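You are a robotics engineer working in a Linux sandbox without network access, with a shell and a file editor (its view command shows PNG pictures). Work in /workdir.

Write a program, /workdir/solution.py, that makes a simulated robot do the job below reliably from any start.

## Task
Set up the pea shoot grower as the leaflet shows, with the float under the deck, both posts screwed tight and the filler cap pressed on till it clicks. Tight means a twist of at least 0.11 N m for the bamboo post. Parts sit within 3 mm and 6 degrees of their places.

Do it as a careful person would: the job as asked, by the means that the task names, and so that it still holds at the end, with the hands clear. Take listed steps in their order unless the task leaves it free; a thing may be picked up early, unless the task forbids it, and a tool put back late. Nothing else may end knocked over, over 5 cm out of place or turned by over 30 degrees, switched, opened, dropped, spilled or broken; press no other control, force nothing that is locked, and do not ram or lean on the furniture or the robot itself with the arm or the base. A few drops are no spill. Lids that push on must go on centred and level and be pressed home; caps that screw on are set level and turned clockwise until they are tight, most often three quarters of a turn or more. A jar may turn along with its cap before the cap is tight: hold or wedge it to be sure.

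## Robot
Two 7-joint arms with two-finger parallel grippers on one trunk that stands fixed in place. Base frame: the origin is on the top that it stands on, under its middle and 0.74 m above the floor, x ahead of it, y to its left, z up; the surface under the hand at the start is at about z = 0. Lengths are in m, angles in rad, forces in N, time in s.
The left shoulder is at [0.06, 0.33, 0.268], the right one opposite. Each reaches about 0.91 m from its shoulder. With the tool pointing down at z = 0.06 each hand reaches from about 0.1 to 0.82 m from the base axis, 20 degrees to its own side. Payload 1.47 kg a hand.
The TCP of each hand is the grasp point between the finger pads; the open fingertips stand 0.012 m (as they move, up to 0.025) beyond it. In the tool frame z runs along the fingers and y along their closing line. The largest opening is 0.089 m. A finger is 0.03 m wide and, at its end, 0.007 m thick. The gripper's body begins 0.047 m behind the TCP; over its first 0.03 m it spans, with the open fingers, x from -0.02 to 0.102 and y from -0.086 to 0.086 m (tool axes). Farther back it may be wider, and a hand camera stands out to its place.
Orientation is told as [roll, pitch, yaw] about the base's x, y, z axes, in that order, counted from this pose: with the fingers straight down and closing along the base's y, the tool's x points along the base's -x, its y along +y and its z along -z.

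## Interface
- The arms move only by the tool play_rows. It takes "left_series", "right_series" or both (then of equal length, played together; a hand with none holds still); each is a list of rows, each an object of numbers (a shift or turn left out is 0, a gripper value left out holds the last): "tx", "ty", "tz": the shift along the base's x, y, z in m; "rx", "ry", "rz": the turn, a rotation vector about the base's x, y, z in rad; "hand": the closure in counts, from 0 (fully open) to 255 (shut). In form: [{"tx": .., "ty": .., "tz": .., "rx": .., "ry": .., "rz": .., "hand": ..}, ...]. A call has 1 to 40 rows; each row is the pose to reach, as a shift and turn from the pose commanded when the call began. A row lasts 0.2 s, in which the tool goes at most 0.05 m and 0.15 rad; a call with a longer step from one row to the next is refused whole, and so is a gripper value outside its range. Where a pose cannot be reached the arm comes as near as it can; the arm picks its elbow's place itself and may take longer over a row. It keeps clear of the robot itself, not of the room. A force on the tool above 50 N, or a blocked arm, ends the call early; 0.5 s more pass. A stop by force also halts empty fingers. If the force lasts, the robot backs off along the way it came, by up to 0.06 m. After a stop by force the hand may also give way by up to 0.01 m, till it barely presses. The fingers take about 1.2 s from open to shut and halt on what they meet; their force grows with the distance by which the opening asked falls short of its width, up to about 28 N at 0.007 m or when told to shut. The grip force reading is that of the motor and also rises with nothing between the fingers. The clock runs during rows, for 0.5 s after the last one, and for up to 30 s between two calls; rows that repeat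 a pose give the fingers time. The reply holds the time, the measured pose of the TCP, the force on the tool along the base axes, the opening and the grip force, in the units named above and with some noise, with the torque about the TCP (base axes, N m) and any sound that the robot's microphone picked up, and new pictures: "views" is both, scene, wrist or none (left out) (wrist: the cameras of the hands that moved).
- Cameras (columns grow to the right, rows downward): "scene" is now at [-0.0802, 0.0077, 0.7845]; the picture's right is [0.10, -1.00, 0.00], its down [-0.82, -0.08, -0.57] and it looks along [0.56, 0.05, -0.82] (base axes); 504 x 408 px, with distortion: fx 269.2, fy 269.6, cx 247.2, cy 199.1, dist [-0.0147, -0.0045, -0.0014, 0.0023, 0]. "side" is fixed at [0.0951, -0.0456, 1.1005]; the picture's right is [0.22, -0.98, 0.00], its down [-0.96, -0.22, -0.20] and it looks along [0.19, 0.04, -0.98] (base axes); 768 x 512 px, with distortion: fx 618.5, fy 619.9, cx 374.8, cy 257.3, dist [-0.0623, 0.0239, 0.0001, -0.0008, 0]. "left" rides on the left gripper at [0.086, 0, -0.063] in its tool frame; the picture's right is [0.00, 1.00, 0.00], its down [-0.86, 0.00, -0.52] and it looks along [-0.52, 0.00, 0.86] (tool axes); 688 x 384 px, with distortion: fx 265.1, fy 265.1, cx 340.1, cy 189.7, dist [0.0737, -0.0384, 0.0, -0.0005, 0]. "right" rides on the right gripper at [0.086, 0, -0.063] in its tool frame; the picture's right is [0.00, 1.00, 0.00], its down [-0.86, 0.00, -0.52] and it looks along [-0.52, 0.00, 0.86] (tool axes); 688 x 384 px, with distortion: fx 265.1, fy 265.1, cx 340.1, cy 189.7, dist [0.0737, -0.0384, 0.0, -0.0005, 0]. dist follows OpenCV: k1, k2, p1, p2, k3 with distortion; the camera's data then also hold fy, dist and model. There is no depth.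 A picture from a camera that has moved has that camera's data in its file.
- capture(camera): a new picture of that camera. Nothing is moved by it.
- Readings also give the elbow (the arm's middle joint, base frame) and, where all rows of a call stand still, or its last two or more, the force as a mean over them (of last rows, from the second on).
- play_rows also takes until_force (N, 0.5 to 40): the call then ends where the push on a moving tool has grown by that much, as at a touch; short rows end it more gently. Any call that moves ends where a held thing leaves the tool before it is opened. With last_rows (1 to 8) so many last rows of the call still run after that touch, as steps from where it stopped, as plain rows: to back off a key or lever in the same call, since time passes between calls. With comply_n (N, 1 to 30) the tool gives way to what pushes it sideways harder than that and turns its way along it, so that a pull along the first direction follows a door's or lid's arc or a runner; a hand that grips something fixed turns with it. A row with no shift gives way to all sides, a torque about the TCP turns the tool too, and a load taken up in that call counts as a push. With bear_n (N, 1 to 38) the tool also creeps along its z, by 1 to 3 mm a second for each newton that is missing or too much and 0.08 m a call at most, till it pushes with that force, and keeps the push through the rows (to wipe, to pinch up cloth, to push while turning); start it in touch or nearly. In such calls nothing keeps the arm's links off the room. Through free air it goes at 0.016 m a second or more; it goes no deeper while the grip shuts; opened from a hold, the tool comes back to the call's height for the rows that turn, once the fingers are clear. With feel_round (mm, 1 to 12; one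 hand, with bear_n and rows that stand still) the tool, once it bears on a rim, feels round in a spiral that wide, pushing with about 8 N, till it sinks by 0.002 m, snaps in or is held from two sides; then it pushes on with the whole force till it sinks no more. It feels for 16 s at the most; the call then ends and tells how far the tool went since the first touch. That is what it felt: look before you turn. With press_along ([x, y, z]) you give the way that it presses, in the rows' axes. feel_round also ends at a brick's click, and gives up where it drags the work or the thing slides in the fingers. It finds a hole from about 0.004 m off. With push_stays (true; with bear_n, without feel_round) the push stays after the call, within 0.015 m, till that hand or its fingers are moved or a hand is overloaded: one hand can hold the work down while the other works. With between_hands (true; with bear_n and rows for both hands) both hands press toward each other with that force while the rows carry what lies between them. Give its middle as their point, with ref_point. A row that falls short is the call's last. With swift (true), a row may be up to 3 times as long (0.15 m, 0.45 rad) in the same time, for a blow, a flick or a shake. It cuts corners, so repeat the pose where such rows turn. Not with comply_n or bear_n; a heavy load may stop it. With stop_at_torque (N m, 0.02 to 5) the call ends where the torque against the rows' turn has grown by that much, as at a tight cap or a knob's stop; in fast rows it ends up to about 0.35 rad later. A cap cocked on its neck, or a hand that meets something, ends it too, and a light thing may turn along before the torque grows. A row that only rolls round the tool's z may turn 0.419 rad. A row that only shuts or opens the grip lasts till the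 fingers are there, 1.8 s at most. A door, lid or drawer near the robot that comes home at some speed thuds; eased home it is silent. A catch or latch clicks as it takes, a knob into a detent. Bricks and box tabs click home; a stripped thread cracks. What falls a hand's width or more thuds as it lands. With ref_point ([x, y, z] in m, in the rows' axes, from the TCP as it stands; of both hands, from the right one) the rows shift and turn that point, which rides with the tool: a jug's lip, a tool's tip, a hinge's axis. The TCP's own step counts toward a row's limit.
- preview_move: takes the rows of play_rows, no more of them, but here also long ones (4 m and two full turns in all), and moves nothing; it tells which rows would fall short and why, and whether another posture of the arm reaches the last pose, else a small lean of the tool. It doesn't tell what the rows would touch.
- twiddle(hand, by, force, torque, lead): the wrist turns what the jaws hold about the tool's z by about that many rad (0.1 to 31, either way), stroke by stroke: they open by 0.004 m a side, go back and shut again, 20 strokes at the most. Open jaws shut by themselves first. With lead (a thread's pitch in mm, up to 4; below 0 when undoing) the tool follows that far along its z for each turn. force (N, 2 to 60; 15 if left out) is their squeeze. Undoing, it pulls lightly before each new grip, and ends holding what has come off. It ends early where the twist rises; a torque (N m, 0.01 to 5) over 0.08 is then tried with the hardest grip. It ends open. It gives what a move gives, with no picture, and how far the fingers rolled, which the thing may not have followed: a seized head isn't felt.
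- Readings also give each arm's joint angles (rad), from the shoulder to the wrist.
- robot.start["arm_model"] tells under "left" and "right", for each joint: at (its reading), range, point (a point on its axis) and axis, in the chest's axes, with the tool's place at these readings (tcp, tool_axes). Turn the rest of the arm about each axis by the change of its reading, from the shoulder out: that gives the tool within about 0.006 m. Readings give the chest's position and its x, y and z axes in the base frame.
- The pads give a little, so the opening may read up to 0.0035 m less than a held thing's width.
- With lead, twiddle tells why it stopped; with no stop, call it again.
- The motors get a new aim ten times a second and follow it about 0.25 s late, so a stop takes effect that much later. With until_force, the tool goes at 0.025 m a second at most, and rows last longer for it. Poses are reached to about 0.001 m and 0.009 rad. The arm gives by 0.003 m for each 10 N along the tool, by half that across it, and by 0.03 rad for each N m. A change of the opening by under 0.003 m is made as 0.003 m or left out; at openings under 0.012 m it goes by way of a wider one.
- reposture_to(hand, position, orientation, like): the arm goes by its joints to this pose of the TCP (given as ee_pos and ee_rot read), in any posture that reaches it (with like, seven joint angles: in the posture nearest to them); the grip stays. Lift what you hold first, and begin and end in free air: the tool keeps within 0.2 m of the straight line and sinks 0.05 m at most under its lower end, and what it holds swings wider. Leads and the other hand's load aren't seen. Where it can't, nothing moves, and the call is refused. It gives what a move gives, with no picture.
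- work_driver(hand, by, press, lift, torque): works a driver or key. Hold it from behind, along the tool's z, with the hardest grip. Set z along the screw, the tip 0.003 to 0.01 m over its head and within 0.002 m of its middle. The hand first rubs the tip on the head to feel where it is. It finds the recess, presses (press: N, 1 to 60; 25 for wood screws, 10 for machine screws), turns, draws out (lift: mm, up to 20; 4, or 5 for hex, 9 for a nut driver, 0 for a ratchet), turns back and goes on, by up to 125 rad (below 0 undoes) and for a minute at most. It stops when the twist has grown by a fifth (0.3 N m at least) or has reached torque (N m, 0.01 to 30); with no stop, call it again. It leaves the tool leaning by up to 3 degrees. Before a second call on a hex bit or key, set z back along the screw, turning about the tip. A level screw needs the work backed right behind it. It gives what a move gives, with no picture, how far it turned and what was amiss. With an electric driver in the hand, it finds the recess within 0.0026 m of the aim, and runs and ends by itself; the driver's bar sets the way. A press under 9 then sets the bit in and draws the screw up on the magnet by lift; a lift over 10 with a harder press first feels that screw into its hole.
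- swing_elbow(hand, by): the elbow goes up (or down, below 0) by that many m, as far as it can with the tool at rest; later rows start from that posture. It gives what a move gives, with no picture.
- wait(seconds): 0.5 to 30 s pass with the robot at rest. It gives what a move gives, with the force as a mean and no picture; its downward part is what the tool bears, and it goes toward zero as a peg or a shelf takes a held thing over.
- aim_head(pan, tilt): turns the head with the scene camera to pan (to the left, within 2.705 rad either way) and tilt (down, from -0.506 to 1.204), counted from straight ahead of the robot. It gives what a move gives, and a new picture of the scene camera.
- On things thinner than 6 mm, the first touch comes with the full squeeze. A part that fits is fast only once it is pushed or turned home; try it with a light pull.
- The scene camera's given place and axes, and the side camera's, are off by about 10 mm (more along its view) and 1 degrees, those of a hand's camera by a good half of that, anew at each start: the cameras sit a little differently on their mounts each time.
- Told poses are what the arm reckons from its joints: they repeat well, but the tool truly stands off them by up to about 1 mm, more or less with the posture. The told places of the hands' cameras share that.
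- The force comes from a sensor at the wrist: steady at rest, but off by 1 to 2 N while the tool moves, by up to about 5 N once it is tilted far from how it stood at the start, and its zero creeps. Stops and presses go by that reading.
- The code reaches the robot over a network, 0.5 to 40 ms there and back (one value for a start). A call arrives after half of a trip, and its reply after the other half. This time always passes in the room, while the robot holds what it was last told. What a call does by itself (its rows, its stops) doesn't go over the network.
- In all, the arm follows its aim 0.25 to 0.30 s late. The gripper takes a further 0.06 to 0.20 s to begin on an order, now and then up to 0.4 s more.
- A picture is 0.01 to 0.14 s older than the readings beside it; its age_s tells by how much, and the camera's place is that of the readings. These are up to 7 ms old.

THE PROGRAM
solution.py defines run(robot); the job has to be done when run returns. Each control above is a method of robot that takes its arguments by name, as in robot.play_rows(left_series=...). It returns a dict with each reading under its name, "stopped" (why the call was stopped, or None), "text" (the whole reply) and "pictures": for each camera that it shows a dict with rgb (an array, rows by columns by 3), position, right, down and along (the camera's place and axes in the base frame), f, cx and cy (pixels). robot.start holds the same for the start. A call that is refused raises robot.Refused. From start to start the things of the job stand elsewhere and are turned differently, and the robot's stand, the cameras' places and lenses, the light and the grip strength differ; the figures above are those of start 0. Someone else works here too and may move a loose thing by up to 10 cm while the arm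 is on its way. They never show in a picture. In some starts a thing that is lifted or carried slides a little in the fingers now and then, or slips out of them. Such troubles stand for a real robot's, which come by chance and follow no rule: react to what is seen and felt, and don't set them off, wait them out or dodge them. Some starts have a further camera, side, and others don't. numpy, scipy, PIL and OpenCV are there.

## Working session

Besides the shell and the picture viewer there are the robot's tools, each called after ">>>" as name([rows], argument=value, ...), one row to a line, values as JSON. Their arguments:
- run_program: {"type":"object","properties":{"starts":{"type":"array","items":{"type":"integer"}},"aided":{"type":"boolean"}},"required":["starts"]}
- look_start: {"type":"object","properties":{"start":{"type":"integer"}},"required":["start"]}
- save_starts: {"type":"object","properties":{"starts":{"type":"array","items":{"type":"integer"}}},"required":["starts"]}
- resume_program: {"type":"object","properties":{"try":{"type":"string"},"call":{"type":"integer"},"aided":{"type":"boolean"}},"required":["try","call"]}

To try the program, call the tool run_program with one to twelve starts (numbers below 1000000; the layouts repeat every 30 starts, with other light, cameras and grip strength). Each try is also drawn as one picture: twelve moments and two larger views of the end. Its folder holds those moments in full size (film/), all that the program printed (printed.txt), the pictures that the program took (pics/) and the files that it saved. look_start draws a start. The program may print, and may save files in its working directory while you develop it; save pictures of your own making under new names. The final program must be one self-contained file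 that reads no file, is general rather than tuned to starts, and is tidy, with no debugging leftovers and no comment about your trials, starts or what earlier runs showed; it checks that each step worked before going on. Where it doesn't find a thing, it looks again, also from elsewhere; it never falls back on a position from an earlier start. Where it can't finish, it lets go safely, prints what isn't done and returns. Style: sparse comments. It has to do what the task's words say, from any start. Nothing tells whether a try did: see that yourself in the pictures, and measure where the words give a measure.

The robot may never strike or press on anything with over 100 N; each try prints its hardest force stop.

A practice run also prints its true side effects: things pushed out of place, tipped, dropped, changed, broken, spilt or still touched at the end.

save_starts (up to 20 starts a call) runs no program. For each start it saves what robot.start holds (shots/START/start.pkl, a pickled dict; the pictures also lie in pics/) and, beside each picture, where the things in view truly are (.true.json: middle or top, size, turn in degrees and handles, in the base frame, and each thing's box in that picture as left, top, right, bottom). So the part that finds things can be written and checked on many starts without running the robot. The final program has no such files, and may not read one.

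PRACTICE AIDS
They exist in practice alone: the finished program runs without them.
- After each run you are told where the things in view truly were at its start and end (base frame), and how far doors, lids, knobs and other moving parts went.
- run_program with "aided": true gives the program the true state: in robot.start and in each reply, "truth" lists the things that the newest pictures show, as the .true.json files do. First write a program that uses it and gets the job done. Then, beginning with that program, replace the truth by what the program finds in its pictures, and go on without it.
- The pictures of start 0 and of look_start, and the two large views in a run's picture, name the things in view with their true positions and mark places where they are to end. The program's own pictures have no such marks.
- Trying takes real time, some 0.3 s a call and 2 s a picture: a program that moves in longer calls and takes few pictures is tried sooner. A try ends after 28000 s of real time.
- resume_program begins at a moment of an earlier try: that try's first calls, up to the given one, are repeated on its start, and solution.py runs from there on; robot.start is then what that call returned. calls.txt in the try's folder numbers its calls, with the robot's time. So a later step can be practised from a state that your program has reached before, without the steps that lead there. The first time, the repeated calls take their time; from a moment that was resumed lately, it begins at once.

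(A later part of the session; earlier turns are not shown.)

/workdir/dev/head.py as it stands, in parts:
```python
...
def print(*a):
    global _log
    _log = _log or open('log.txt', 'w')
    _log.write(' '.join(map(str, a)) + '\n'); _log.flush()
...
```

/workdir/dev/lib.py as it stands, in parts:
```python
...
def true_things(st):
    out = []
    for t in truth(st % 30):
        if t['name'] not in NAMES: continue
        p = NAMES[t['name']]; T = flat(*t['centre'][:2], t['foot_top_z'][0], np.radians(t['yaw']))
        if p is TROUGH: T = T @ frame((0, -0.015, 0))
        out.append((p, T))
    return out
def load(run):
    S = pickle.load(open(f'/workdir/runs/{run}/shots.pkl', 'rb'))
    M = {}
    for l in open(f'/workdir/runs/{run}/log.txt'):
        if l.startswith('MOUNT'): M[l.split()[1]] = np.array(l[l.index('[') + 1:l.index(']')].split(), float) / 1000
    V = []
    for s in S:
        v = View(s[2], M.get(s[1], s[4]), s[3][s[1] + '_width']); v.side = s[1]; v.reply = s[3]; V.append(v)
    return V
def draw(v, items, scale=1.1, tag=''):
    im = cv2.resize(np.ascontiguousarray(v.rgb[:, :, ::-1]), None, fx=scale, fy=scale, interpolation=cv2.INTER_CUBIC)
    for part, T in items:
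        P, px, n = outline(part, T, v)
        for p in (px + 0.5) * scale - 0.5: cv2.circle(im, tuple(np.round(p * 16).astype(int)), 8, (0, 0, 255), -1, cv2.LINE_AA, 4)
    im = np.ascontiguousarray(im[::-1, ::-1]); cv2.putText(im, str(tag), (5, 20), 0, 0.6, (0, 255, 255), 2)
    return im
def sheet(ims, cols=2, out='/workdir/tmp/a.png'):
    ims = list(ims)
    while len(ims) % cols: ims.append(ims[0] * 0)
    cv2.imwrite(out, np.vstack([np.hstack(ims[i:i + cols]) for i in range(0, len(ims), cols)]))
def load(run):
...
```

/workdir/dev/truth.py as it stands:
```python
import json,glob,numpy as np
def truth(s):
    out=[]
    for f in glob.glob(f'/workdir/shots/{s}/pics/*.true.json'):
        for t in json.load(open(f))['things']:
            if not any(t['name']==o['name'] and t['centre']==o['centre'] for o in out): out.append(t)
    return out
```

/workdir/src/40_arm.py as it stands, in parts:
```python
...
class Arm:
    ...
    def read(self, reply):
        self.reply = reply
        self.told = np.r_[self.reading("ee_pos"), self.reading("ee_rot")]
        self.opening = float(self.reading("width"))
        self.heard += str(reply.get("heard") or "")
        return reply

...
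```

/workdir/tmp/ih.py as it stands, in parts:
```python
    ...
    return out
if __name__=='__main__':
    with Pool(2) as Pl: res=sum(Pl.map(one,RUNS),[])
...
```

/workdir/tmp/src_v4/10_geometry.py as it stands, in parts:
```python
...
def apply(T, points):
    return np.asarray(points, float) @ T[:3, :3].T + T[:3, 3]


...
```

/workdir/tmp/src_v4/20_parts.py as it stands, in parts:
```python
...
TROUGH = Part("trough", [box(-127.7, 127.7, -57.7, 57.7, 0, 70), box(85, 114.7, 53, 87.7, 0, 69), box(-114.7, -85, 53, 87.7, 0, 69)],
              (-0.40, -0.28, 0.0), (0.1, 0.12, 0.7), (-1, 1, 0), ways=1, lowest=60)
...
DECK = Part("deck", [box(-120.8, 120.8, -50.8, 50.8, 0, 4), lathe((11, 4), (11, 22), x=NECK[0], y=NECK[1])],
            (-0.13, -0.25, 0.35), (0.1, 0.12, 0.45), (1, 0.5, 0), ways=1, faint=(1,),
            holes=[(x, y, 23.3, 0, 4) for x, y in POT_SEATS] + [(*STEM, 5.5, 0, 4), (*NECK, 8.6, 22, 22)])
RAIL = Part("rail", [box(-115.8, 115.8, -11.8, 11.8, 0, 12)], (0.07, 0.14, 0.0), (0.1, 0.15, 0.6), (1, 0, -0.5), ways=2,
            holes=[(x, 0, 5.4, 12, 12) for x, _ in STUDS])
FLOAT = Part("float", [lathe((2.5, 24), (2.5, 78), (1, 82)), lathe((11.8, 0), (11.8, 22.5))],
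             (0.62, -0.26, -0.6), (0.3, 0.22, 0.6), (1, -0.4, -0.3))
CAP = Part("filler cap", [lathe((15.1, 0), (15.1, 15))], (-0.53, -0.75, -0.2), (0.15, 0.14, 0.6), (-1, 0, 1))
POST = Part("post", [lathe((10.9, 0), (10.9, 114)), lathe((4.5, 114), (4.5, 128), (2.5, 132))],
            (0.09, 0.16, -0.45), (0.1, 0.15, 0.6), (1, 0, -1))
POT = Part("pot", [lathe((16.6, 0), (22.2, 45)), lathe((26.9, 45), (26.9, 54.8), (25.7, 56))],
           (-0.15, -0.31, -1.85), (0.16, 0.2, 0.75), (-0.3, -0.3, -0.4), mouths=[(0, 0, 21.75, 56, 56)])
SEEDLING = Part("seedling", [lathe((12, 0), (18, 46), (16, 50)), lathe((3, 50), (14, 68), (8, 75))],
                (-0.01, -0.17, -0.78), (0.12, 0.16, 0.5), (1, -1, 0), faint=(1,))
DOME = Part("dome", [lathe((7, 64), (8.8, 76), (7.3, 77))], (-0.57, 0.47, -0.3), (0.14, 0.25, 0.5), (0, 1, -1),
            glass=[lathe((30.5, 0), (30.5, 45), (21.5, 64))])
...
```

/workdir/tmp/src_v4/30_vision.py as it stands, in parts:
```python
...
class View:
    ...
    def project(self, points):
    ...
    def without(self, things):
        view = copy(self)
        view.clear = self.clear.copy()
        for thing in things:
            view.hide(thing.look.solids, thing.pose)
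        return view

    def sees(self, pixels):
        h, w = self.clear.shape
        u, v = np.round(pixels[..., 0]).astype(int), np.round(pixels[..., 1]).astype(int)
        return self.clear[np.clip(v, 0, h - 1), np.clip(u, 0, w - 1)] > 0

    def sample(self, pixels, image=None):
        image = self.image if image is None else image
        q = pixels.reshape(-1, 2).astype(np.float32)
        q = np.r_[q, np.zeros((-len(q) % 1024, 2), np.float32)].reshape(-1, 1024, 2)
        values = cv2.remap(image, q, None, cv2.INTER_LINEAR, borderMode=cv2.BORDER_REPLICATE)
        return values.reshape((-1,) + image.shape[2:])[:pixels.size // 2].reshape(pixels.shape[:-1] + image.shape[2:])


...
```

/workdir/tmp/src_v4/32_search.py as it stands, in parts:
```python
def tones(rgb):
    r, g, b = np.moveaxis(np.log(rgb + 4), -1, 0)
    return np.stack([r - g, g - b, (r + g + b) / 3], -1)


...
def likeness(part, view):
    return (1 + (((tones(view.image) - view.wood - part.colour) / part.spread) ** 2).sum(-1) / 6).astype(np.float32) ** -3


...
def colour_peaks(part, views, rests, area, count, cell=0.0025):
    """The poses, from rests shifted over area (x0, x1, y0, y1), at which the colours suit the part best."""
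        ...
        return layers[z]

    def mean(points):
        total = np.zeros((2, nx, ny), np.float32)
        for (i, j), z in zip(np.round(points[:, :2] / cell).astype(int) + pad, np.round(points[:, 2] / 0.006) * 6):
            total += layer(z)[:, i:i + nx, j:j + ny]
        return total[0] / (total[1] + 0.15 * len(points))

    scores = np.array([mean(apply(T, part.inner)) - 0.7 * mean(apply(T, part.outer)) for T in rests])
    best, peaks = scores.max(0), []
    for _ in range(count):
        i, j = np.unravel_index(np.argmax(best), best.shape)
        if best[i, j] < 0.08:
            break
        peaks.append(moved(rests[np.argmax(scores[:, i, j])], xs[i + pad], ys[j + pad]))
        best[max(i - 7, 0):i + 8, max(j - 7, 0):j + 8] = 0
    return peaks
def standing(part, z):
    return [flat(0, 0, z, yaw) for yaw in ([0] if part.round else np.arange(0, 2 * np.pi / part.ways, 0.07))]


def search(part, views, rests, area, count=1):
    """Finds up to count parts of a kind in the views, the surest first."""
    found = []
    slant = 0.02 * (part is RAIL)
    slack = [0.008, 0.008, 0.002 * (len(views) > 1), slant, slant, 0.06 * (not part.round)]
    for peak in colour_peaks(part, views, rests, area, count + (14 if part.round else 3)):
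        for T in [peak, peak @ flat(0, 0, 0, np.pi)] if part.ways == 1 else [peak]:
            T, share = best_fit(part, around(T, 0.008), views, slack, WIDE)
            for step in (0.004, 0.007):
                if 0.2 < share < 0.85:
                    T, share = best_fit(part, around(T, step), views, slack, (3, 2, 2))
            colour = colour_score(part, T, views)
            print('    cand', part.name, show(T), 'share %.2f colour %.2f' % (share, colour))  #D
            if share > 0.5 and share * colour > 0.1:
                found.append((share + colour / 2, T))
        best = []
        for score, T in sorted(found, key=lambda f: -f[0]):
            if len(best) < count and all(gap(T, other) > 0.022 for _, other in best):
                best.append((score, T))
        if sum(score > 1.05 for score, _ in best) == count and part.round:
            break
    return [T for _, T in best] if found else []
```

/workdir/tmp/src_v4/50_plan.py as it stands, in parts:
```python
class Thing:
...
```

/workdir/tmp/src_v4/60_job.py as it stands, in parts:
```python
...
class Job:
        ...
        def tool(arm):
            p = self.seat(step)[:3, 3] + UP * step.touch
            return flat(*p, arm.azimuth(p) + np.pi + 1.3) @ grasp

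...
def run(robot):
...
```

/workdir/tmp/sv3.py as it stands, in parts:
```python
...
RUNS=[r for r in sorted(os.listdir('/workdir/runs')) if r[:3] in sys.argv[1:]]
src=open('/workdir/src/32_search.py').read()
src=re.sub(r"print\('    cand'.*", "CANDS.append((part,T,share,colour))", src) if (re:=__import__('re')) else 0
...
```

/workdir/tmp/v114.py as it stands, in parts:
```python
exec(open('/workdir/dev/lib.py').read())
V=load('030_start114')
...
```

View /workdir/tmp/a.png

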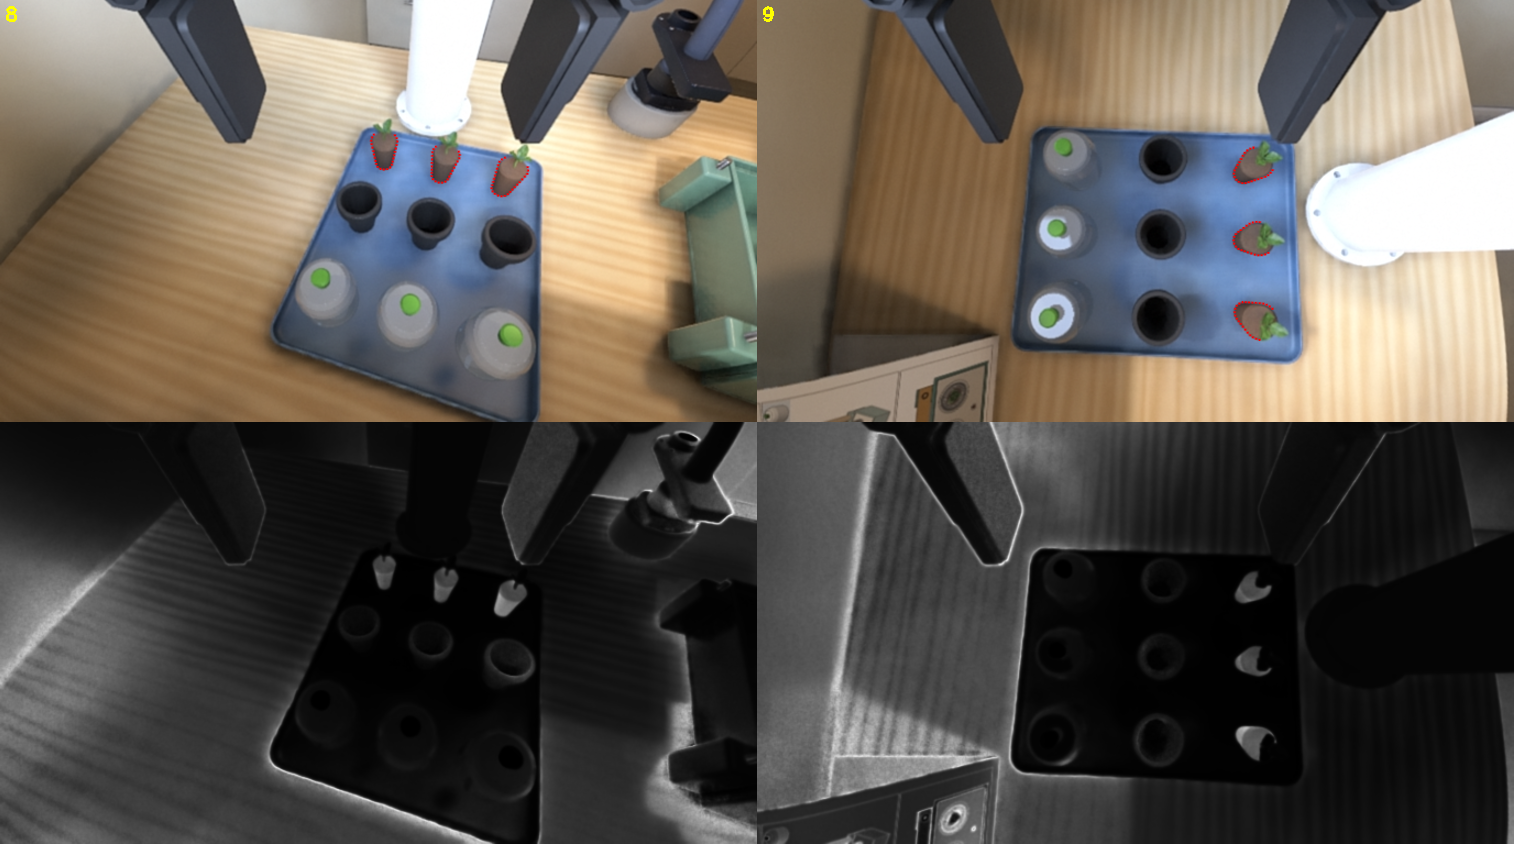

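```bash
cd /workdir; nproc; cat > tmp/rk.py <<'E'
exec(open('/workdir/dev/lib.py').read())
import os, re
from multiprocessing import Pool
RUNS=[r for r in sorted(os.listdir('/workdir/runs')) if r[:3] in sys.argv[1:]]
src=open('/workdir/src/32_search.py').read()
src=src.replace("    scores = np.array([mean(apply(T, part.inner)) - 0.7 * mean(apply(T, part.outer)) for T in rests])","    return xs[pad:pad+nx], ys[pad:pad+ny], mean(apply(rests[0], part.inner)), mean(apply(rests[0], part.outer))")
exec(src)
SC={'A':lambda i,o:i-0.7*o,'B':lambda i,o:i-o,'C':lambda i,o:(i-o)/(i+o+0.2),'D':lambda i,o:(i-o)/(o+0.2),'E':lambda i,o:i-1.5*o,'F':lambda i,o:(i-o)/(i+o+0.1)}
def one(run):
    V=load(run); st=int(run.split('start')[1]); tt=true_things(st); out={}
    tr=Thing(TROUGH,[T for p,T in tt if p is TROUGH][0])
    for side,sg,kit in (('left',1,(FLOAT,CAP,POST)),('right',-1,(POT,SEEDLING,DOME))):
        vs=[v for v in V[:24] if v.side==side and abs(v.tool[1,3])>0.3][:2]
        hid=[tr]+[Thing(p,T) for p,T in tt if p in (DECK,RAIL) and side=='left']
        vs=[v.without(hid) for v in vs]
        area=(0.1,0.6,*sorted((-0.05*sg,0.68*sg)))
        for part in kit:
            xs,ys,I,O=colour_peaks(part,vs,standing(part,0.004),area,1)
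            for k,f in SC.items():
                best=f(I,O).copy(); pk=[]
                for _ in range(60):
                    i,j=np.unravel_index(np.argmax(best),best.shape); pk.append((xs[i],ys[j],best[i,j])); best[max(i-7,0):i+8,max(j-7,0):j+8]=-9
                pk=np.array(pk); r=[]
                for p,T in tt:
                    if p is part:
                        d=np.linalg.norm(pk[:,:2]-T[:2,3],axis=1); w=np.flatnonzero(d<0.012)
                        r.append((w[0],pk[w[0],2],d[w[0]]) if len(w) else (99,0,0))
                out[part.name,k]=(max(a for a,_,_ in r)+1-len(r),min(b for _,b,_ in r),max(c for _,_,c in r))
    return out
if __name__=='__main__':
    with Pool(2) as P: res=P.map(one,RUNS)
    for key in res[0]:
        a=np.array([r[key] for r in res]); o=np.argsort(-a[:,0])[:5]
        print(key,'worst extra',[(int(a[i,0]),RUNS[i][9:]) for i in o],'low score %.2f'%a[:,1].min(),'off mean %.1f max %.1f'%(a[:,2].mean()*1000,a[:,2].max()*1000))
E
time OMP_NUM_THREADS=1 python3 tmp/rk.py 015 016 024 027 029 030
```

```text
2
('float', 'A') worst extra [(0, '0'), (0, '31'), (0, '32'), (0, '33'), (0, '34')] low score 0.33 off mean 1.7 max 5.0
('float', 'B') worst extra [(0, '0'), (0, '31'), (0, '32'), (0, '33'), (0, '34')] low score 0.29 off mean 1.8 max 7.0
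('float', 'C') worst extra [(0, '0'), (0, '31'), (0, '32'), (0, '33'), (0, '34')] low score 0.36 off mean 2.8 max 8.0
('float', 'D') worst extra [(0, '0'), (0, '31'), (0, '32'), (0, '33'), (0, '34')] low score 0.81 off mean 2.5 max 7.0
('float', 'E') worst extra [(0, '0'), (0, '31'), (0, '32'), (0, '33'), (0, '34')] low score 0.21 off mean 2.1 max 7.0
('float', 'F') worst extra [(0, '0'), (0, '31'), (0, '32'), (0, '33'), (0, '34')] low score 0.41 off mean 3.3 max 8.0
('filler cap', 'A') worst extra [(0, '0'), (0, '31'), (0, '32'), (0, '33'), (0, '34')] low score 0.24 off mean 2.9 max 6.6
('filler cap', 'B') worst extra [(0, '0'), (0, '31'), (0, '32'), (0, '33'), (0, '34')] low score 0.21 off mean 2.8 max 5.8
('filler cap', 'C') worst extra [(9, '128'), (2, '112'), (1, '49'), (1, '68'), (0, '34')] low score 0.18 off mean 2.7 max 5.8
('filler cap', 'D') worst extra [(4, '128'), (0, '0'), (0, '32'), (0, '31'), (0, '34')] low score 0.36 off mean 2.7 max 5.8
('filler cap', 'E') worst extra [(40, '128'), (0, '0'), (0, '32'), (0, '31'), (0, '34')] low score 0.01 off mean 2.7 max 5.8
('filler cap', 'F') worst extra [(21, '128'), (5, '49'), (2, '68'), (2, '41'), (2, '109')] low score 0.19 off mean 2.6 max 5.8
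('post', 'A') worst extra [(6, '49'), (3, '110'), (3, '105'), (2, '128'), (1, '112')] low score 0.30 off mean 4.5 max 9.5
('post', 'B') worst extra [(2, '128'), (1, '49'), (0, '32'), (0, '0'), (0, '34')] low score 0.26 off mean 4.2 max 9.5
('post', 'C') worst extra [(4, '108'), (3, '49'), (3, '109'), (3, '139'), (2, '117')] low score 0.27 off mean 3.8 max 10.6
('post', 'D') worst extra [(3, '49'), (1, '39'), (1, '139'), (1, '109'), (1, '119')] low score 0.57 off mean 3.7 max 10.6
('post', 'E') worst extra [(1, '39'), (1, '49'), (1, '119'), (1, '128'), (0, '34')] low score 0.13 off mean 3.5 max 9.5
('post', 'F') worst extra [(9, '49'), (8, '108'), (7, '139'), (6, '45'), (6, '109')] low score 0.30 off mean 3.8 max 10.6
('pot', 'A') worst extra [(7, '37'), (4, '117'), (3, '103'), (2, '36'), (2, '104')] low score 0.19 off mean 4.6 max 10.7
('pot', 'B') worst extra [(3, '47'), (3, '103'), (2, '117'), (2, '36'), (2, '128')] low score 0.11 off mean 4.6 max 11.9
('pot', 'C') worst extra [(97, '43'), (97, '109'), (97, '107'), (97, '139'), (97, '118')] low score 0.00 off mean 5.7 max 11.9
('pot', 'D') worst extra [(97, '118'), (97, '109'), (32, '46'), (25, '107'), (9, '101')] low score 0.00 off mean 5.5 max 11.9
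('pot', 'E') worst extra [(97, '0'), (97, '31'), (97, '32'), (97, '33'), (97, '36')] low score 0.00 off mean 5.4 max 11.7
('pot', 'F') worst extra [(97, '43'), (97, '46'), (97, '107'), (97, '139'), (97, '118')] low score 0.00 off mean 5.9 max 11.9
('seedling', 'A') worst extra [(20, '114'), (10, '101'), (8, '0'), (6, '43'), (6, '47')] low score 0.16 off mean 2.9 max 9.2
('seedling', 'B') worst extra [(15, '68'), (5, '101'), (3, '118'), (2, '114'), (1, '71')] low score 0.09 off mean 2.8 max 8.9
('seedling', 'C') worst extra [(10, '68'), (4, '101'), (3, '71'), (2, '56'), (2, '118')] low score 0.15 off mean 3.2 max 7.2
('seedling', 'D') worst extra [(10, '68'), (4, '101'), (2, '71'), (1, '37'), (1, '114')] low score 0.26 off mean 3.0 max 7.1
('seedling', 'E') worst extra [(20, '68'), (4, '101'), (2, '118'), (1, '37'), (1, '71')] low score 0.01 off mean 2.9 max 7.1
('seedling', 'F') worst extra [(16, '68'), (4, '56'), (4, '101'), (3, '71'), (2, '118')] low score 0.18 off mean 3.2 max 7.2
('dome', 'A') worst extra [(0, '0'), (0, '31'), (0, '32'), (0, '33'), (0, '34')] low score 0.52 off mean 2.2 max 4.7
('dome', 'B') worst extra [(0, '0'), (0, '31'), (0, '32'), (0, '33'), (0, '34')] low score 0.49 off mean 2.2 max 4.7
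('dome', 'C') worst extra [(0, '0'), (0, '31'), (0, '32'), (0, '33'), (0, '34')] low score 0.54 off mean 2.3 max 3.8
('dome', 'D') worst extra [(0, '0'), (0, '31'), (0, '32'), (0, '33'), (0, '34')] low score 1.65 off mean 2.3 max 3.8
('dome', 'E') worst extra [(0, '0'), (0, '31'), (0, '32'), (0, '33'), (0, '34')] low score 0.45 off mean 2.2 max 4.7
('dome', 'F') worst extra [(0, '0'), (0, '31'), (0, '32'), (0, '33'), (0, '34')] low score 0.60 off mean 2.4 max 3.9
real	0m32.777s
user	0m51.516s
sys	0m9.359s
```

```bash
cd /workdir; cat > tmp/v68.py <<'E'
exec(open('/workdir/dev/lib.py').read())
ims=[]
for run in ('024_start68','029_start101','030_start118'):
    V=load(run); st=int(run.split('start')[1])
    v=[v for v in V[:24] if v.side=='right' and abs(v.tool[1,3])>0.3][1]
    ims.append(draw(v,[],0.9,run))
    L=likeness(SEEDLING,v); im=cv2.resize(cv2.cvtColor((L*255).astype(np.uint8),cv2.COLOR_GRAY2BGR),None,fx=.9,fy=.9)[::-1,::-1]; ims.append(np.ascontiguousarray(im))
sheet(ims)
import os
rows=[]
for run in [r for r in sorted(os.listdir('runs')) if r[:3] in ('015','016','024','027','029','030')]:
    V=load(run); st=int(run.split('start')[1])
    vs=[v for v in V[:24] if v.side=='right' and abs(v.tool[1,3])>0.3][:2]
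    for p,T in true_things(st):
        if p is SEEDLING:
            r=[]
            for pts in (p.inner,p.outer):
                c=np.vstack([tones(v.sample(q[v.sees(q)]))-v.wood for v in vs for q in [v.project(apply(T,pts))]])
                r+=list(np.median(c,0))
            rows.append([st]+r)
rows=np.array(rows); print(np.percentile(rows[:,1:],[0,2,10,50,90,98,100],axis=0).round(2))
for s in (114,68,101,118): print(rows[rows[:,0]==s].round(2))
E
python3 tmp/v68.py
```

```text
Traceback (most recent call last):
  File "/workdir/tmp/v68.py", line 18, in <module>
    c=np.vstack([tones(v.sample(q[v.sees(q)]))-v.wood for v in vs for q in [v.project(apply(T,pts))]])
                       ~~~~~~~~^^^^^^^^^^^^^^
  File "/workdir/src/30_vision.py", line 70, in sample
    values = cv2.remap(image, q, None, cv2.INTER_LINEAR, borderMode=cv2.BORDER_REPLICATE)
cv2.error: OpenCV(4.12.0) /io/opencv/modules/imgproc/src/imgwarp.cpp:1703: error: (-215:Assertion failed) !_map1.empty() in function 'remap'
```

View /workdir/tmp/a.png

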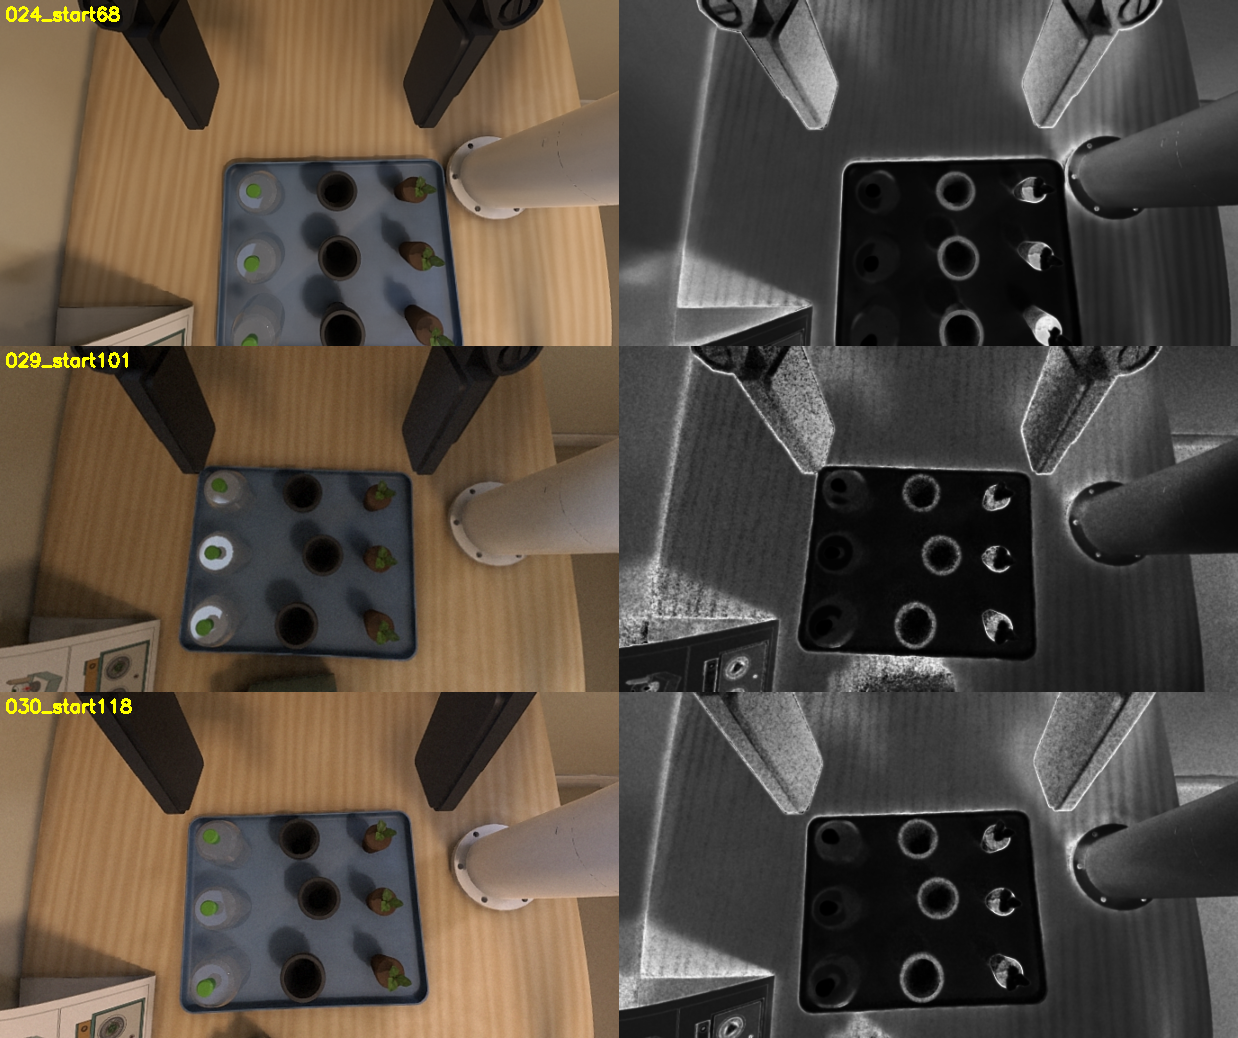

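```bash
cd /workdir; sed -i 's/np.zeros((-len(q) % 1024, 2), np.float32)/np.zeros((1024 - len(q) % 1024, 2), np.float32)/' src/30_vision.py; python3 tmp/v68.py; cat > tmp/rk2.py <<'E'
exec(open('/workdir/tmp/rk.py').read().split("SC=")[0])
SC={'0.7':lambda i,o:i-0.7*o,'0.85':lambda i,o:i-0.85*o,'1':lambda i,o:i-o}
CS=[((-0.01,-0.17,-0.78),(0.12,0.16,0.5)),((-0.01,-0.17,-0.78),(0.12,0.16,0.9)),((0.02,-0.17,-0.78),(0.16,0.2,0.8)),((0.04,-0.14,-0.8),(0.2,0.25,0.9)),((0.06,-0.12,-0.8),(0.25,0.3,1.2))]
def one(run):
    V=load(run); st=int(run.split('start')[1]); tt=true_things(st); out={}
    tr=Thing(TROUGH,[T for p,T in tt if p is TROUGH][0]); part=SEEDLING
    vs=[v.without([tr]) for v in V[:24] if v.side=='right' and abs(v.tool[1,3])>0.3][:2]
    for n,(c,s) in enumerate(CS):
            part.colour,part.spread=np.array(c),np.array(s)
            xs,ys,I,O=colour_peaks(part,vs,standing(part,0.004),(0.1,0.6,-0.68,0.05),1)
            for k,f in SC.items():
                best=f(I,O).copy(); pk=[]
                for _ in range(60):
                    i,j=np.unravel_index(np.argmax(best),best.shape); pk.append((xs[i],ys[j],best[i,j])); best[max(i-7,0):i+8,max(j-7,0):j+8]=-9
                pk=np.array(pk); r=[]
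                for p,T in tt:
                    if p is part:
                        d=np.linalg.norm(pk[:,:2]-T[:2,3],axis=1); w=np.flatnonzero(d<0.012)
                        r.append((w[0],pk[w[0],2],d[w[0]]) if len(w) else (99,0,0))
                out[n,k]=(max(a for a,_,_ in r)+1-len(r),min(b for _,b,_ in r),max(c for _,_,c in r))
    return out
exec("if __name__"+open('/workdir/tmp/rk.py').read().split("if __name__")[1])
E
time OMP_NUM_THREADS=1 python3 tmp/rk2.py 015 016 024 027 029 030
```

```text
[[-0.13 -0.32 -1.42 -0.48 -0.66 -0.69]
 [-0.11 -0.3  -1.29 -0.42 -0.63 -0.66]
 [-0.06 -0.25 -1.03 -0.38 -0.56 -0.58]
 [ 0.   -0.16 -0.76 -0.32 -0.48 -0.44]
 [ 0.07 -0.06 -0.48 -0.28 -0.44 -0.22]
 [ 0.08 -0.04 -0.3  -0.24 -0.4  -0.06]
 [ 0.09 -0.01 -0.1  -0.16 -0.37  0.15]]
[[114.    -0.06  -0.25  -0.1   -0.43  -0.6    0.15]
 [114.    -0.12  -0.31  -0.13  -0.48  -0.65   0.1 ]
 [114.    -0.13  -0.32  -0.15  -0.48  -0.66   0.04]]
[[68.    0.03 -0.14 -1.34 -0.27 -0.47 -0.62]
 [68.    0.07 -0.07 -1.35 -0.28 -0.46 -0.54]
 [68.    0.08 -0.05 -1.23 -0.28 -0.44 -0.54]]
[[101.     0.08  -0.04  -1.03  -0.31  -0.46  -0.53]
 [101.     0.05  -0.06  -1.05  -0.32  -0.48  -0.48]
 [101.     0.07  -0.07  -0.97  -0.32  -0.48  -0.5 ]]
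[[118.     0.08  -0.02  -1.24  -0.29  -0.43  -0.66]
 [118.     0.06  -0.04  -1.17  -0.31  -0.45  -0.6 ]
 [118.     0.07  -0.06  -0.96  -0.3   -0.48  -0.62]]
(0, '0.7') worst extra [(20, '114'), (10, '101'), (8, '0'), (6, '43'), (6, '47')] low score 0.16 off mean 2.9 max 9.2
(0, '0.85') worst extra [(25, '68'), (9, '114'), (6, '101'), (4, '118'), (2, '46')] low score 0.12 off mean 2.8 max 8.9
(0, '1') worst extra [(15, '68'), (5, '101'), (3, '118'), (2, '114'), (1, '71')] low score 0.09 off mean 2.8 max 8.9
(1, '0.7') worst extra [(13, '68'), (9, '101'), (5, '118'), (4, '0'), (3, '114')] low score 0.23 off mean 2.7 max 5.7
(1, '0.85') worst extra [(5, '101'), (1, '0'), (1, '56'), (1, '68'), (1, '114')] low score 0.20 off mean 2.6 max 5.7
(1, '1') worst extra [(2, '68'), (2, '101'), (1, '71'), (1, '56'), (1, '114')] low score 0.17 off mean 2.6 max 5.7
(2, '0.7') worst extra [(5, '101'), (2, '0'), (2, '114'), (1, '68'), (1, '118')] low score 0.25 off mean 2.6 max 5.7
(2, '0.85') worst extra [(2, '68'), (2, '101'), (1, '71'), (1, '56'), (1, '114')] low score 0.23 off mean 2.5 max 5.1
(2, '1') worst extra [(2, '68'), (2, '101'), (1, '71'), (1, '56'), (1, '114')] low score 0.20 off mean 2.4 max 5.1
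(3, '0.7') worst extra [(3, '114'), (2, '101'), (1, '56'), (1, '116'), (1, '71')] low score 0.27 off mean 2.5 max 5.1
(3, '0.85') worst extra [(2, '101'), (1, '56'), (1, '71'), (1, '68'), (1, '114')] low score 0.24 off mean 2.5 max 5.1
(3, '1') worst extra [(3, '101'), (1, '68'), (1, '44'), (1, '56'), (1, '114')] low score 0.22 off mean 2.4 max 5.1
(4, '0.7') worst extra [(2, '114'), (1, '56'), (1, '71'), (1, '44'), (1, '101')] low score 0.31 off mean 2.4 max 5.1
(4, '0.85') worst extra [(2, '101'), (1, '68'), (1, '44'), (1, '56'), (1, '114')] low score 0.28 off mean 2.3 max 5.1
(4, '1') worst extra [(3, '101'), (2, '56'), (2, '74'), (1, '38'), (1, '114')] low score 0.24 off mean 2.2 max 5.1
real	0m27.256s
user	0m41.441s
sys	0m7.966s
```

```bash
cd /workdir; grep -n "1024" src/30_vision.py; cat > tmp/rk3.py <<'E'
exec(open('/workdir/tmp/rk.py').read().split("SC=")[0])
SC={'0.7':lambda i,o:i-0.7*o,'0.85':lambda i,o:i-0.85*o}
BASE_S={p:p.spread.copy() for p in (FLOAT,CAP,POST,POT,DOME)}
def one(run):
    V=load(run); st=int(run.split('start')[1]); tt=true_things(st); out={}
    tr=Thing(TROUGH,[T for p,T in tt if p is TROUGH][0])
    for side,sg,kit in (('left',1,(FLOAT,CAP,POST)),('right',-1,(POT,DOME))):
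        vs=[v for v in V[:24] if v.side==side and abs(v.tool[1,3])>0.3][:2]
        hid=[tr]+[Thing(p,T) for p,T in tt if p in (DECK,RAIL) and side=='left']
        vs=[v.without(hid) for v in vs]
        area=(0.1,0.6,*sorted((-0.05*sg,0.68*sg)))
        for part in kit:
          for m in (0.75,1,1.4):
            part.spread=BASE_S[part]*m
            xs,ys,I,O=colour_peaks(part,vs,standing(part,0.004),area,1)
            for k,f in SC.items():
                best=f(I,O).copy(); pk=[]
                for _ in range(60):
                    i,j=np.unravel_index(np.argmax(best),best.shape); pk.append((xs[i],ys[j],best[i,j])); best[max(i-7,0):i+8,max(j-7,0):j+8]=-9
                pk=np.array(pk); r=[]
                for p,T in tt:
                    if p is part:
                        d=np.linalg.norm(pk[:,:2]-T[:2,3],axis=1); w=np.flatnonzero(d<0.012)
                        r.append((w[0],pk[w[0],2],d[w[0]]) if len(w) else (99,0,0))
                out[part.name,m,k]=(max(a for a,_,_ in r)+1-len(r),min(b for _,b,_ in r),max(c for _,_,c in r))
    return out
exec("if __name__"+open('/workdir/tmp/rk.py').read().split("if __name__")[1])
E
time OMP_NUM_THREADS=1 python3 tmp/rk3.py 015 016 024 027 029 030
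```

```text
69:        q = np.r_[q, np.zeros((1024 - len(q) % 1024, 2), np.float32)].reshape(-1, 1024, 2)
('float', 0.75, '0.7') worst extra [(0, '0'), (0, '31'), (0, '32'), (0, '33'), (0, '34')] low score 0.25 off mean 2.0 max 7.0
('float', 0.75, '0.85') worst extra [(0, '0'), (0, '31'), (0, '32'), (0, '33'), (0, '34')] low score 0.24 off mean 2.0 max 7.0
('float', 1, '0.7') worst extra [(0, '0'), (0, '31'), (0, '32'), (0, '33'), (0, '34')] low score 0.33 off mean 1.7 max 5.0
('float', 1, '0.85') worst extra [(0, '0'), (0, '31'), (0, '32'), (0, '33'), (0, '34')] low score 0.31 off mean 1.7 max 5.0
('float', 1.4, '0.7') worst extra [(0, '0'), (0, '31'), (0, '32'), (0, '33'), (0, '34')] low score 0.38 off mean 1.6 max 5.0
('float', 1.4, '0.85') worst extra [(0, '0'), (0, '31'), (0, '32'), (0, '33'), (0, '34')] low score 0.34 off mean 1.6 max 5.0
('filler cap', 0.75, '0.7') worst extra [(0, '0'), (0, '31'), (0, '32'), (0, '33'), (0, '34')] low score 0.16 off mean 3.7 max 10.0
('filler cap', 0.75, '0.85') worst extra [(0, '0'), (0, '31'), (0, '32'), (0, '33'), (0, '34')] low score 0.15 off mean 3.6 max 10.0
('filler cap', 1, '0.7') worst extra [(0, '0'), (0, '31'), (0, '32'), (0, '33'), (0, '34')] low score 0.24 off mean 2.9 max 6.6
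('filler cap', 1, '0.85') worst extra [(0, '0'), (0, '31'), (0, '32'), (0, '33'), (0, '34')] low score 0.23 off mean 2.8 max 5.8
('filler cap', 1.4, '0.7') worst extra [(1, '41'), (0, '0'), (0, '32'), (0, '31'), (0, '34')] low score 0.31 off mean 2.7 max 6.6
('filler cap', 1.4, '0.85') worst extra [(2, '128'), (1, '41'), (0, '32'), (0, '0'), (0, '34')] low score 0.25 off mean 2.7 max 6.6
('post', 0.75, '0.7') worst extra [(44, '112'), (19, '49'), (9, '105'), (4, '40'), (4, '110')] low score 0.15 off mean 5.2 max 10.1
('post', 0.75, '0.85') worst extra [(18, '112'), (11, '49'), (4, '110'), (4, '40'), (3, '105')] low score 0.14 off mean 5.1 max 10.1
('post', 1, '0.7') worst extra [(6, '49'), (3, '110'), (3, '105'), (2, '128'), (1, '112')] low score 0.30 off mean 4.5 max 9.5
('post', 1, '0.85') worst extra [(2, '128'), (1, '49'), (1, '110'), (1, '105'), (0, '34')] low score 0.28 off mean 4.3 max 9.5
('post', 1.4, '0.7') worst extra [(1, '128'), (0, '0'), (0, '32'), (0, '31'), (0, '34')] low score 0.40 off mean 3.4 max 9.5
('post', 1.4, '0.85') worst extra [(1, '128'), (0, '0'), (0, '32'), (0, '31'), (0, '34')] low score 0.36 off mean 3.3 max 9.5
('pot', 0.75, '0.7') worst extra [(11, '37'), (4, '117'), (3, '103'), (3, '128'), (3, '104')] low score 0.13 off mean 4.8 max 10.3
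('pot', 0.75, '0.85') worst extra [(10, '37'), (4, '117'), (3, '103'), (2, '36'), (2, '104')] low score 0.11 off mean 4.9 max 10.7
('pot', 1, '0.7') worst extra [(7, '37'), (4, '117'), (3, '103'), (2, '36'), (2, '104')] low score 0.19 off mean 4.6 max 10.7
('pot', 1, '0.85') worst extra [(3, '117'), (3, '103'), (2, '36'), (2, '128'), (2, '104')] low score 0.18 off mean 4.4 max 9.2
('pot', 1.4, '0.7') worst extra [(2, '36'), (2, '103'), (2, '117'), (1, '0'), (1, '104')] low score 0.27 off mean 4.2 max 9.2
('pot', 1.4, '0.85') worst extra [(2, '36'), (2, '103'), (2, '117'), (1, '0'), (1, '47')] low score 0.18 off mean 4.5 max 11.9
('dome', 0.75, '0.7') worst extra [(0, '0'), (0, '31'), (0, '32'), (0, '33'), (0, '34')] low score 0.40 off mean 2.2 max 4.7
('dome', 0.75, '0.85') worst extra [(0, '0'), (0, '31'), (0, '32'), (0, '33'), (0, '34')] low score 0.39 off mean 2.2 max 4.7
('dome', 1, '0.7') worst extra [(0, '0'), (0, '31'), (0, '32'), (0, '33'), (0, '34')] low score 0.52 off mean 2.2 max 4.7
('dome', 1, '0.85') worst extra [(0, '0'), (0, '31'), (0, '32'), (0, '33'), (0, '34')] low score 0.51 off mean 2.2 max 4.7
('dome', 1.4, '0.7') worst extra [(0, '0'), (0, '31'), (0, '32'), (0, '33'), (0, '34')] low score 0.59 off mean 2.2 max 4.7
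('dome', 1.4, '0.85') worst extra [(0, '0'), (0, '31'), (0, '32'), (0, '33'), (0, '34')] low score 0.57 off mean 2.2 max 3.8
real	1m10.530s
user	1m54.943s
sys	0m14.956s
```

```bash
cd /workdir; python3 - <<'E'
p='src/20_parts.py'; s=open(p).read()
s=s.replace("(0.09, 0.16, -0.45), (0.1, 0.15, 0.6), (1, 0, -1))","(0.09, 0.16, -0.45), (0.14, 0.2, 0.8), (1, 0, -1))")
s=s.replace("(-0.15, -0.31, -1.85), (0.16, 0.2, 0.75)","(-0.15, -0.31, -1.85), (0.21, 0.26, 0.95)")
s=s.replace("(-0.01, -0.17, -0.78), (0.12, 0.16, 0.5)","(0.04, -0.14, -0.8), (0.2, 0.25, 0.9)")
s=s.replace("(-0.53, -0.75, -0.2), (0.15, 0.14, 0.6)","(-0.53, -0.75, -0.2), (0.17, 0.17, 0.7)")
open(p,'w').write(s)
p='src/32_search.py'; s=open(p).read()
s=s.replace("count + (14 if part.round else 3)","count + (24 if part.round else 4)")
open(p,'w').write(s)
E
time OMP_NUM_THREADS=1 timeout 570 python3 tmp/sv3.py 029 030 024
```

```text
024_start39 tr 0.5 tr 1.3 | fl 1 de 2 po 1 se 1 do 1 po 1 se 1 do 1 po 1 se 1 do 1 ra 2 fi 2 po 1 po 1 cpu 10
024_start40 tr 0.5 tr 0.5 | fl 1 de 1 po 1 se 1 do 1 po 1 se 1 do 1 po 1 se 0 do 0 ra 1 fi 0 po 1 po 1 cpu 10
024_start41 tr 0.5 tr 1.2 | fl 1 de 0 po 1 se 1 do 1 po 2 se 2 do 2 po 1 se 2 do 1 ra 1 fi 2 po 1 po 1 cpu 9
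024_start42 tr 1.9 tr 1.3 | fl 1 de 0 po 0 se 2 do 1 po 1 se 2 do 1 po 1 se 2 do 1 ra 1 fi 0 po 0 po 1 cpu 18
024_start43 tr 1.1 tr 1.1 | fl 1 de 2 po 1 se 1 do 1 po 1 se 1 do 1 po 1 se 0 do 0 ra 1 fi 1 po 1 po 1 cpu 9
024_start44 tr 0.1 tr 0.9 | fl 1 de 2 po 1 se 1 do 1 po 2 se 1 do 1 po 2 se 1 do 1 ra 2 fi 1 po 1 po 1 cpu 10
024_start45 tr 0.9 tr 1.2 | fl 1 de 2 po 0 se 1 do 0 po 0 se 1 do 0 po 1 se 1 do 1 ra 2 fi 3 po 2 po 2 cpu 14
024_start46 tr 0.2 tr 0.6 | fl 1 de 2 po 1 se 1 do 0 po 1 se 2 do 1 po 1 se 1 do 1 ra 2 fi 2 po 1 po 1 cpu 13
024_start65 tr 1.6 tr 1.2 | fl 1 de 1 po 2 se 2 do 1 po 2 se 2 do 1 po 1 se 2 do 2 ra 1 fi 2 po 1 po 1 cpu 10
024_start66 tr 2.5 tr 1.7 | fl 1 de 1 po 1 se 1 do 1 po 1 se 0 do 1 po 1 se 1 do 0 ra 1 fi 1 po 2 po 1 cpu 10
024_start68 tr 1.5 tr 1.2 | fl 2 de 2 po 1 se 1 do 1 po 1 se 1 do 1 po 1 se 1 do 1 ra 2 fi 2 po 2 po 2 cpu 9
024_start87 tr 1.0 tr 2.5 | fl 1 de 2 po 1 se 2 do 1 po 1 se 2 do 1 po 1 se 2 do 1 ra 1 fi 2 po 1 po 1 cpu 9
029_start100 tr 1.5 tr 0.7 | fl 1 de 1 po 2 se 3 do 3 po 3 se 3 do 2 po 2 se 3 do 3 ra 1 fi 1 po 1 po 1 cpu 10
029_start101 tr 0.9 tr 0.8 | fl 1 de 0 po 1 se 1 do 1 po 0 se 0 do 0 po 1 se 0 do 1 ra 1 fi 2 po 0 po 1 cpu 15
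029_start102 tr 0.9 tr 1.7 | fl 1 de 1 po 0 se 1 do 1 po 1 se 1 do 1 po 0 se 0 do 1 ra 2 fi 1 po 1 po 2 cpu 10
029_start103 tr 1.4 tr 0.6 | fl 1 de 0 po 1 se 1 do 1 po 1 se 1 do 1 po 0 se 1 do 1 ra 1 fi 1 po 1 po 1 cpu 10
029_start104 tr 0.7 tr 1.0 | fl 2 de 1 po 1 se 1 do 1 po 1 se 1 do 1 po 1 se 1 do 1 ra 1 fi 2 po 2 po 2 cpu 9
029_start105 tr 0.8 tr 1.0 | fl 2 de 2 po 2 se 2 do 2 po 1 se 2 do 1 po 1 se 1 do 1 ra 2 fi 2 po 2 po 2 cpu 9
029_start106 tr 0.3 tr 0.7 | fl 1 de 1 po 0 se 0 do 1 po 1 se 1 do 1 po 0 se 1 do 1 ra 1 fi 1 po 1 po 1 cpu 9
029_start107 tr 1.4 tr 0.6 | fl 1 de 1 po 1 se 1 do 2 po 0 se 1 do 1 po 0 se 0 do 1 ra 1 fi 1 po 1 po 1 cpu 15
029_start108 tr 0.9 tr 1.5 | fl 1 de 1 po 0 se 0 do 1 po 1 se 1 do 1 po 0 se 0 do 1 ra 1 fi 0 po 1 po 1 cpu 9
029_start109 tr 1.2 tr 0.3 | fl 1 de 1 po 2 se 2 do 1 po 2 se 1 do 2 po 1 se 1 do 1 ra 1 fi 0 po 1 po 0 cpu 14
029_start110 tr 0.9 tr 2.1 | fl 2 de 1 po 1 se 0 do 1 po 0 se 1 do 1 po 1 se 1 do 1 ra 1 fi 2 po 2 po 2 cpu 10
029_start111 tr 1.0 tr 1.1 | fl 1 de 2 po 1 se 1 do 2 po 2 se 1 do 2 po 1 se 1 do 1 ra 1 fi 1 po 1 po 1 cpu 9
030_start112 tr 0.9 tr 0.4 | fl 1 de 1 po 1 se 1 do 1 po 1 se 1 do 1 po 1 se 1 do 1 ra 1 fi 1 po 1 po 1 cpu 9
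030_start113 tr 0.9 tr 0.6 | fl 1 de 0 po 1 se 1 do 0 po 1 se 1 do 0 po 1 se 1 do 0 ra 1 fi 1 po 1 po 2 cpu 9
030_start114 tr 0.8 tr 0.8 | fl 0 de 1 po 1 se 1 do 1 po 1 se 1 do 1 po 1 se 2 do 1 ra 1 fi 0 po 1 po 0 cpu 13
030_start115 tr 1.1 tr 1.9 | fl 2 de 1 po 1 se 1 do 1 po 0 se 1 do 1 po 1 se 1 do 1 ra 2 fi 2 po 2 po 1 cpu 9
030_start116 tr 1.9 tr 1.9 | fl 1 de 1 po 1 se 2 do 1 po 2 se 1 do 1 po 2 do 1 ra 1 fi 2 po 1 po 1 cpu 9
030_start117 tr 1.9 tr 1.1 | fl 1 de 1 po 1 se 1 do 1 po 1 se 1 do 1 po 1 se 1 do 1 ra 2 fi 1 po 1 po 1 cpu 10
030_start118 tr 0.9 tr 1.9 | fl 1 de 2 po 1 se 2 do 1 po 2 se 2 do 2 po 2 se 2 do 2 ra 2 fi 3 po 2 po 2 cpu 14
030_start119 tr 0.7 tr 1.0 | fl 1 de 1 po 1 se 1 do 1 po 1 se 1 do 2 po 1 se 1 do 1 ra 1 fi 1 po 1 po 1 cpu 13
030_start120 tr 1.3 tr 2.2 | fl 2 de 2 po 1 se 2 do 1 po 1 se 1 do 1 po 1 se 1 do 1 ra 2 fi 1 po 1 po 2 cpu 10
030_start127 tr 1.0 tr 2.1 | fl 2 de 2 po 1 se 1 do 1 po 1 se 1 do 1 po 1 se 0 do 1 ra 1 fi 2 po 1 po 1 cpu 15
030_start128 tr 1.5 tr 1.2 | fl 2 de 1 po 2 se 2 do 2 po 2 se 2 do 2 po 2 se 2 do 2 ra 1 fi 1 po 2 po 2 cpu 9
030_start139 tr 0.8 tr 1.4 | fl 1 de 2 po 1 se 1 do 1 po 1 se 0 do 1 po 0 se 1 do 1 ra 1 fi 1 po 1 po 2 cpu 15
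deck TRUE lowest [[0.73, 0.85], [1.0, 0.68], [0.97, 0.71], [0.98, 0.71]] FALSE best [[0.8, 0.61], [0.64, 0.58], [0.64, 0.57], [0.64, 0.56], [0.62, 0.56]]
dome TRUE lowest [[0.65, 0.72], [0.93, 0.51], [0.94, 0.54], [1.0, 0.54]] FALSE best [[0.52, 0.17], [0.46, 0.17], [0.39, 0.19], [0.0, 0.0]]
filler cap TRUE lowest [[0.95, 0.27], [0.99, 0.29], [0.98, 0.3], [0.83, 0.37]] FALSE best [[0.63, 0.11], [0.15, 0.13], [0.13, 0.12], [0.14, 0.1], [0.15, 0.09]]
float TRUE lowest [[0.63, 0.32], [0.79, 0.28], [0.8, 0.28], [0.55, 0.44]] FALSE best [[0.44, 0.35], [0.53, 0.2], [0.47, 0.19], [0.52, 0.14], [0.31, 0.12]]
post TRUE lowest [[0.94, 0.38], [0.99, 0.4], [0.91, 0.44], [0.96, 0.42]] FALSE best [[0, 0]]
pot TRUE lowest [[0.34, 0.25], [0.44, 0.25], [0.39, 0.29], [0.43, 0.29]] FALSE best [[0.48, 0.28], [0.38, 0.3], [0.4, 0.29], [0.41, 0.25], [0.34, 0.27]]
rail TRUE lowest [[0.83, 0.82], [0.85, 0.82], [0.93, 0.77], [0.93, 0.77]] FALSE best [[0.7, 0.64], [0.69, 0.65], [0.68, 0.66], [0.68, 0.66], [0.68, 0.65]]
seedling TRUE lowest [[1.0, 0.26], [1.0, 0.28], [0.72, 0.41], [1.0, 0.3]] FALSE best [[1.0, 0.51], [0.34, 0.27], [0.26, 0.32], [0.3, 0.25], [0.28, 0.25]]
trough TRUE lowest [[0.64, 0.23], [0.9, 0.25], [0.61, 0.49], [0.73, 0.42]] FALSE best [[1.0, 0.47], [0.76, 0.57], [0.88, 0.48], [0.79, 0.52], [0.77, 0.53]]
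real	3m43.447s
user	6m33.530s
sys	0m3.606s
```

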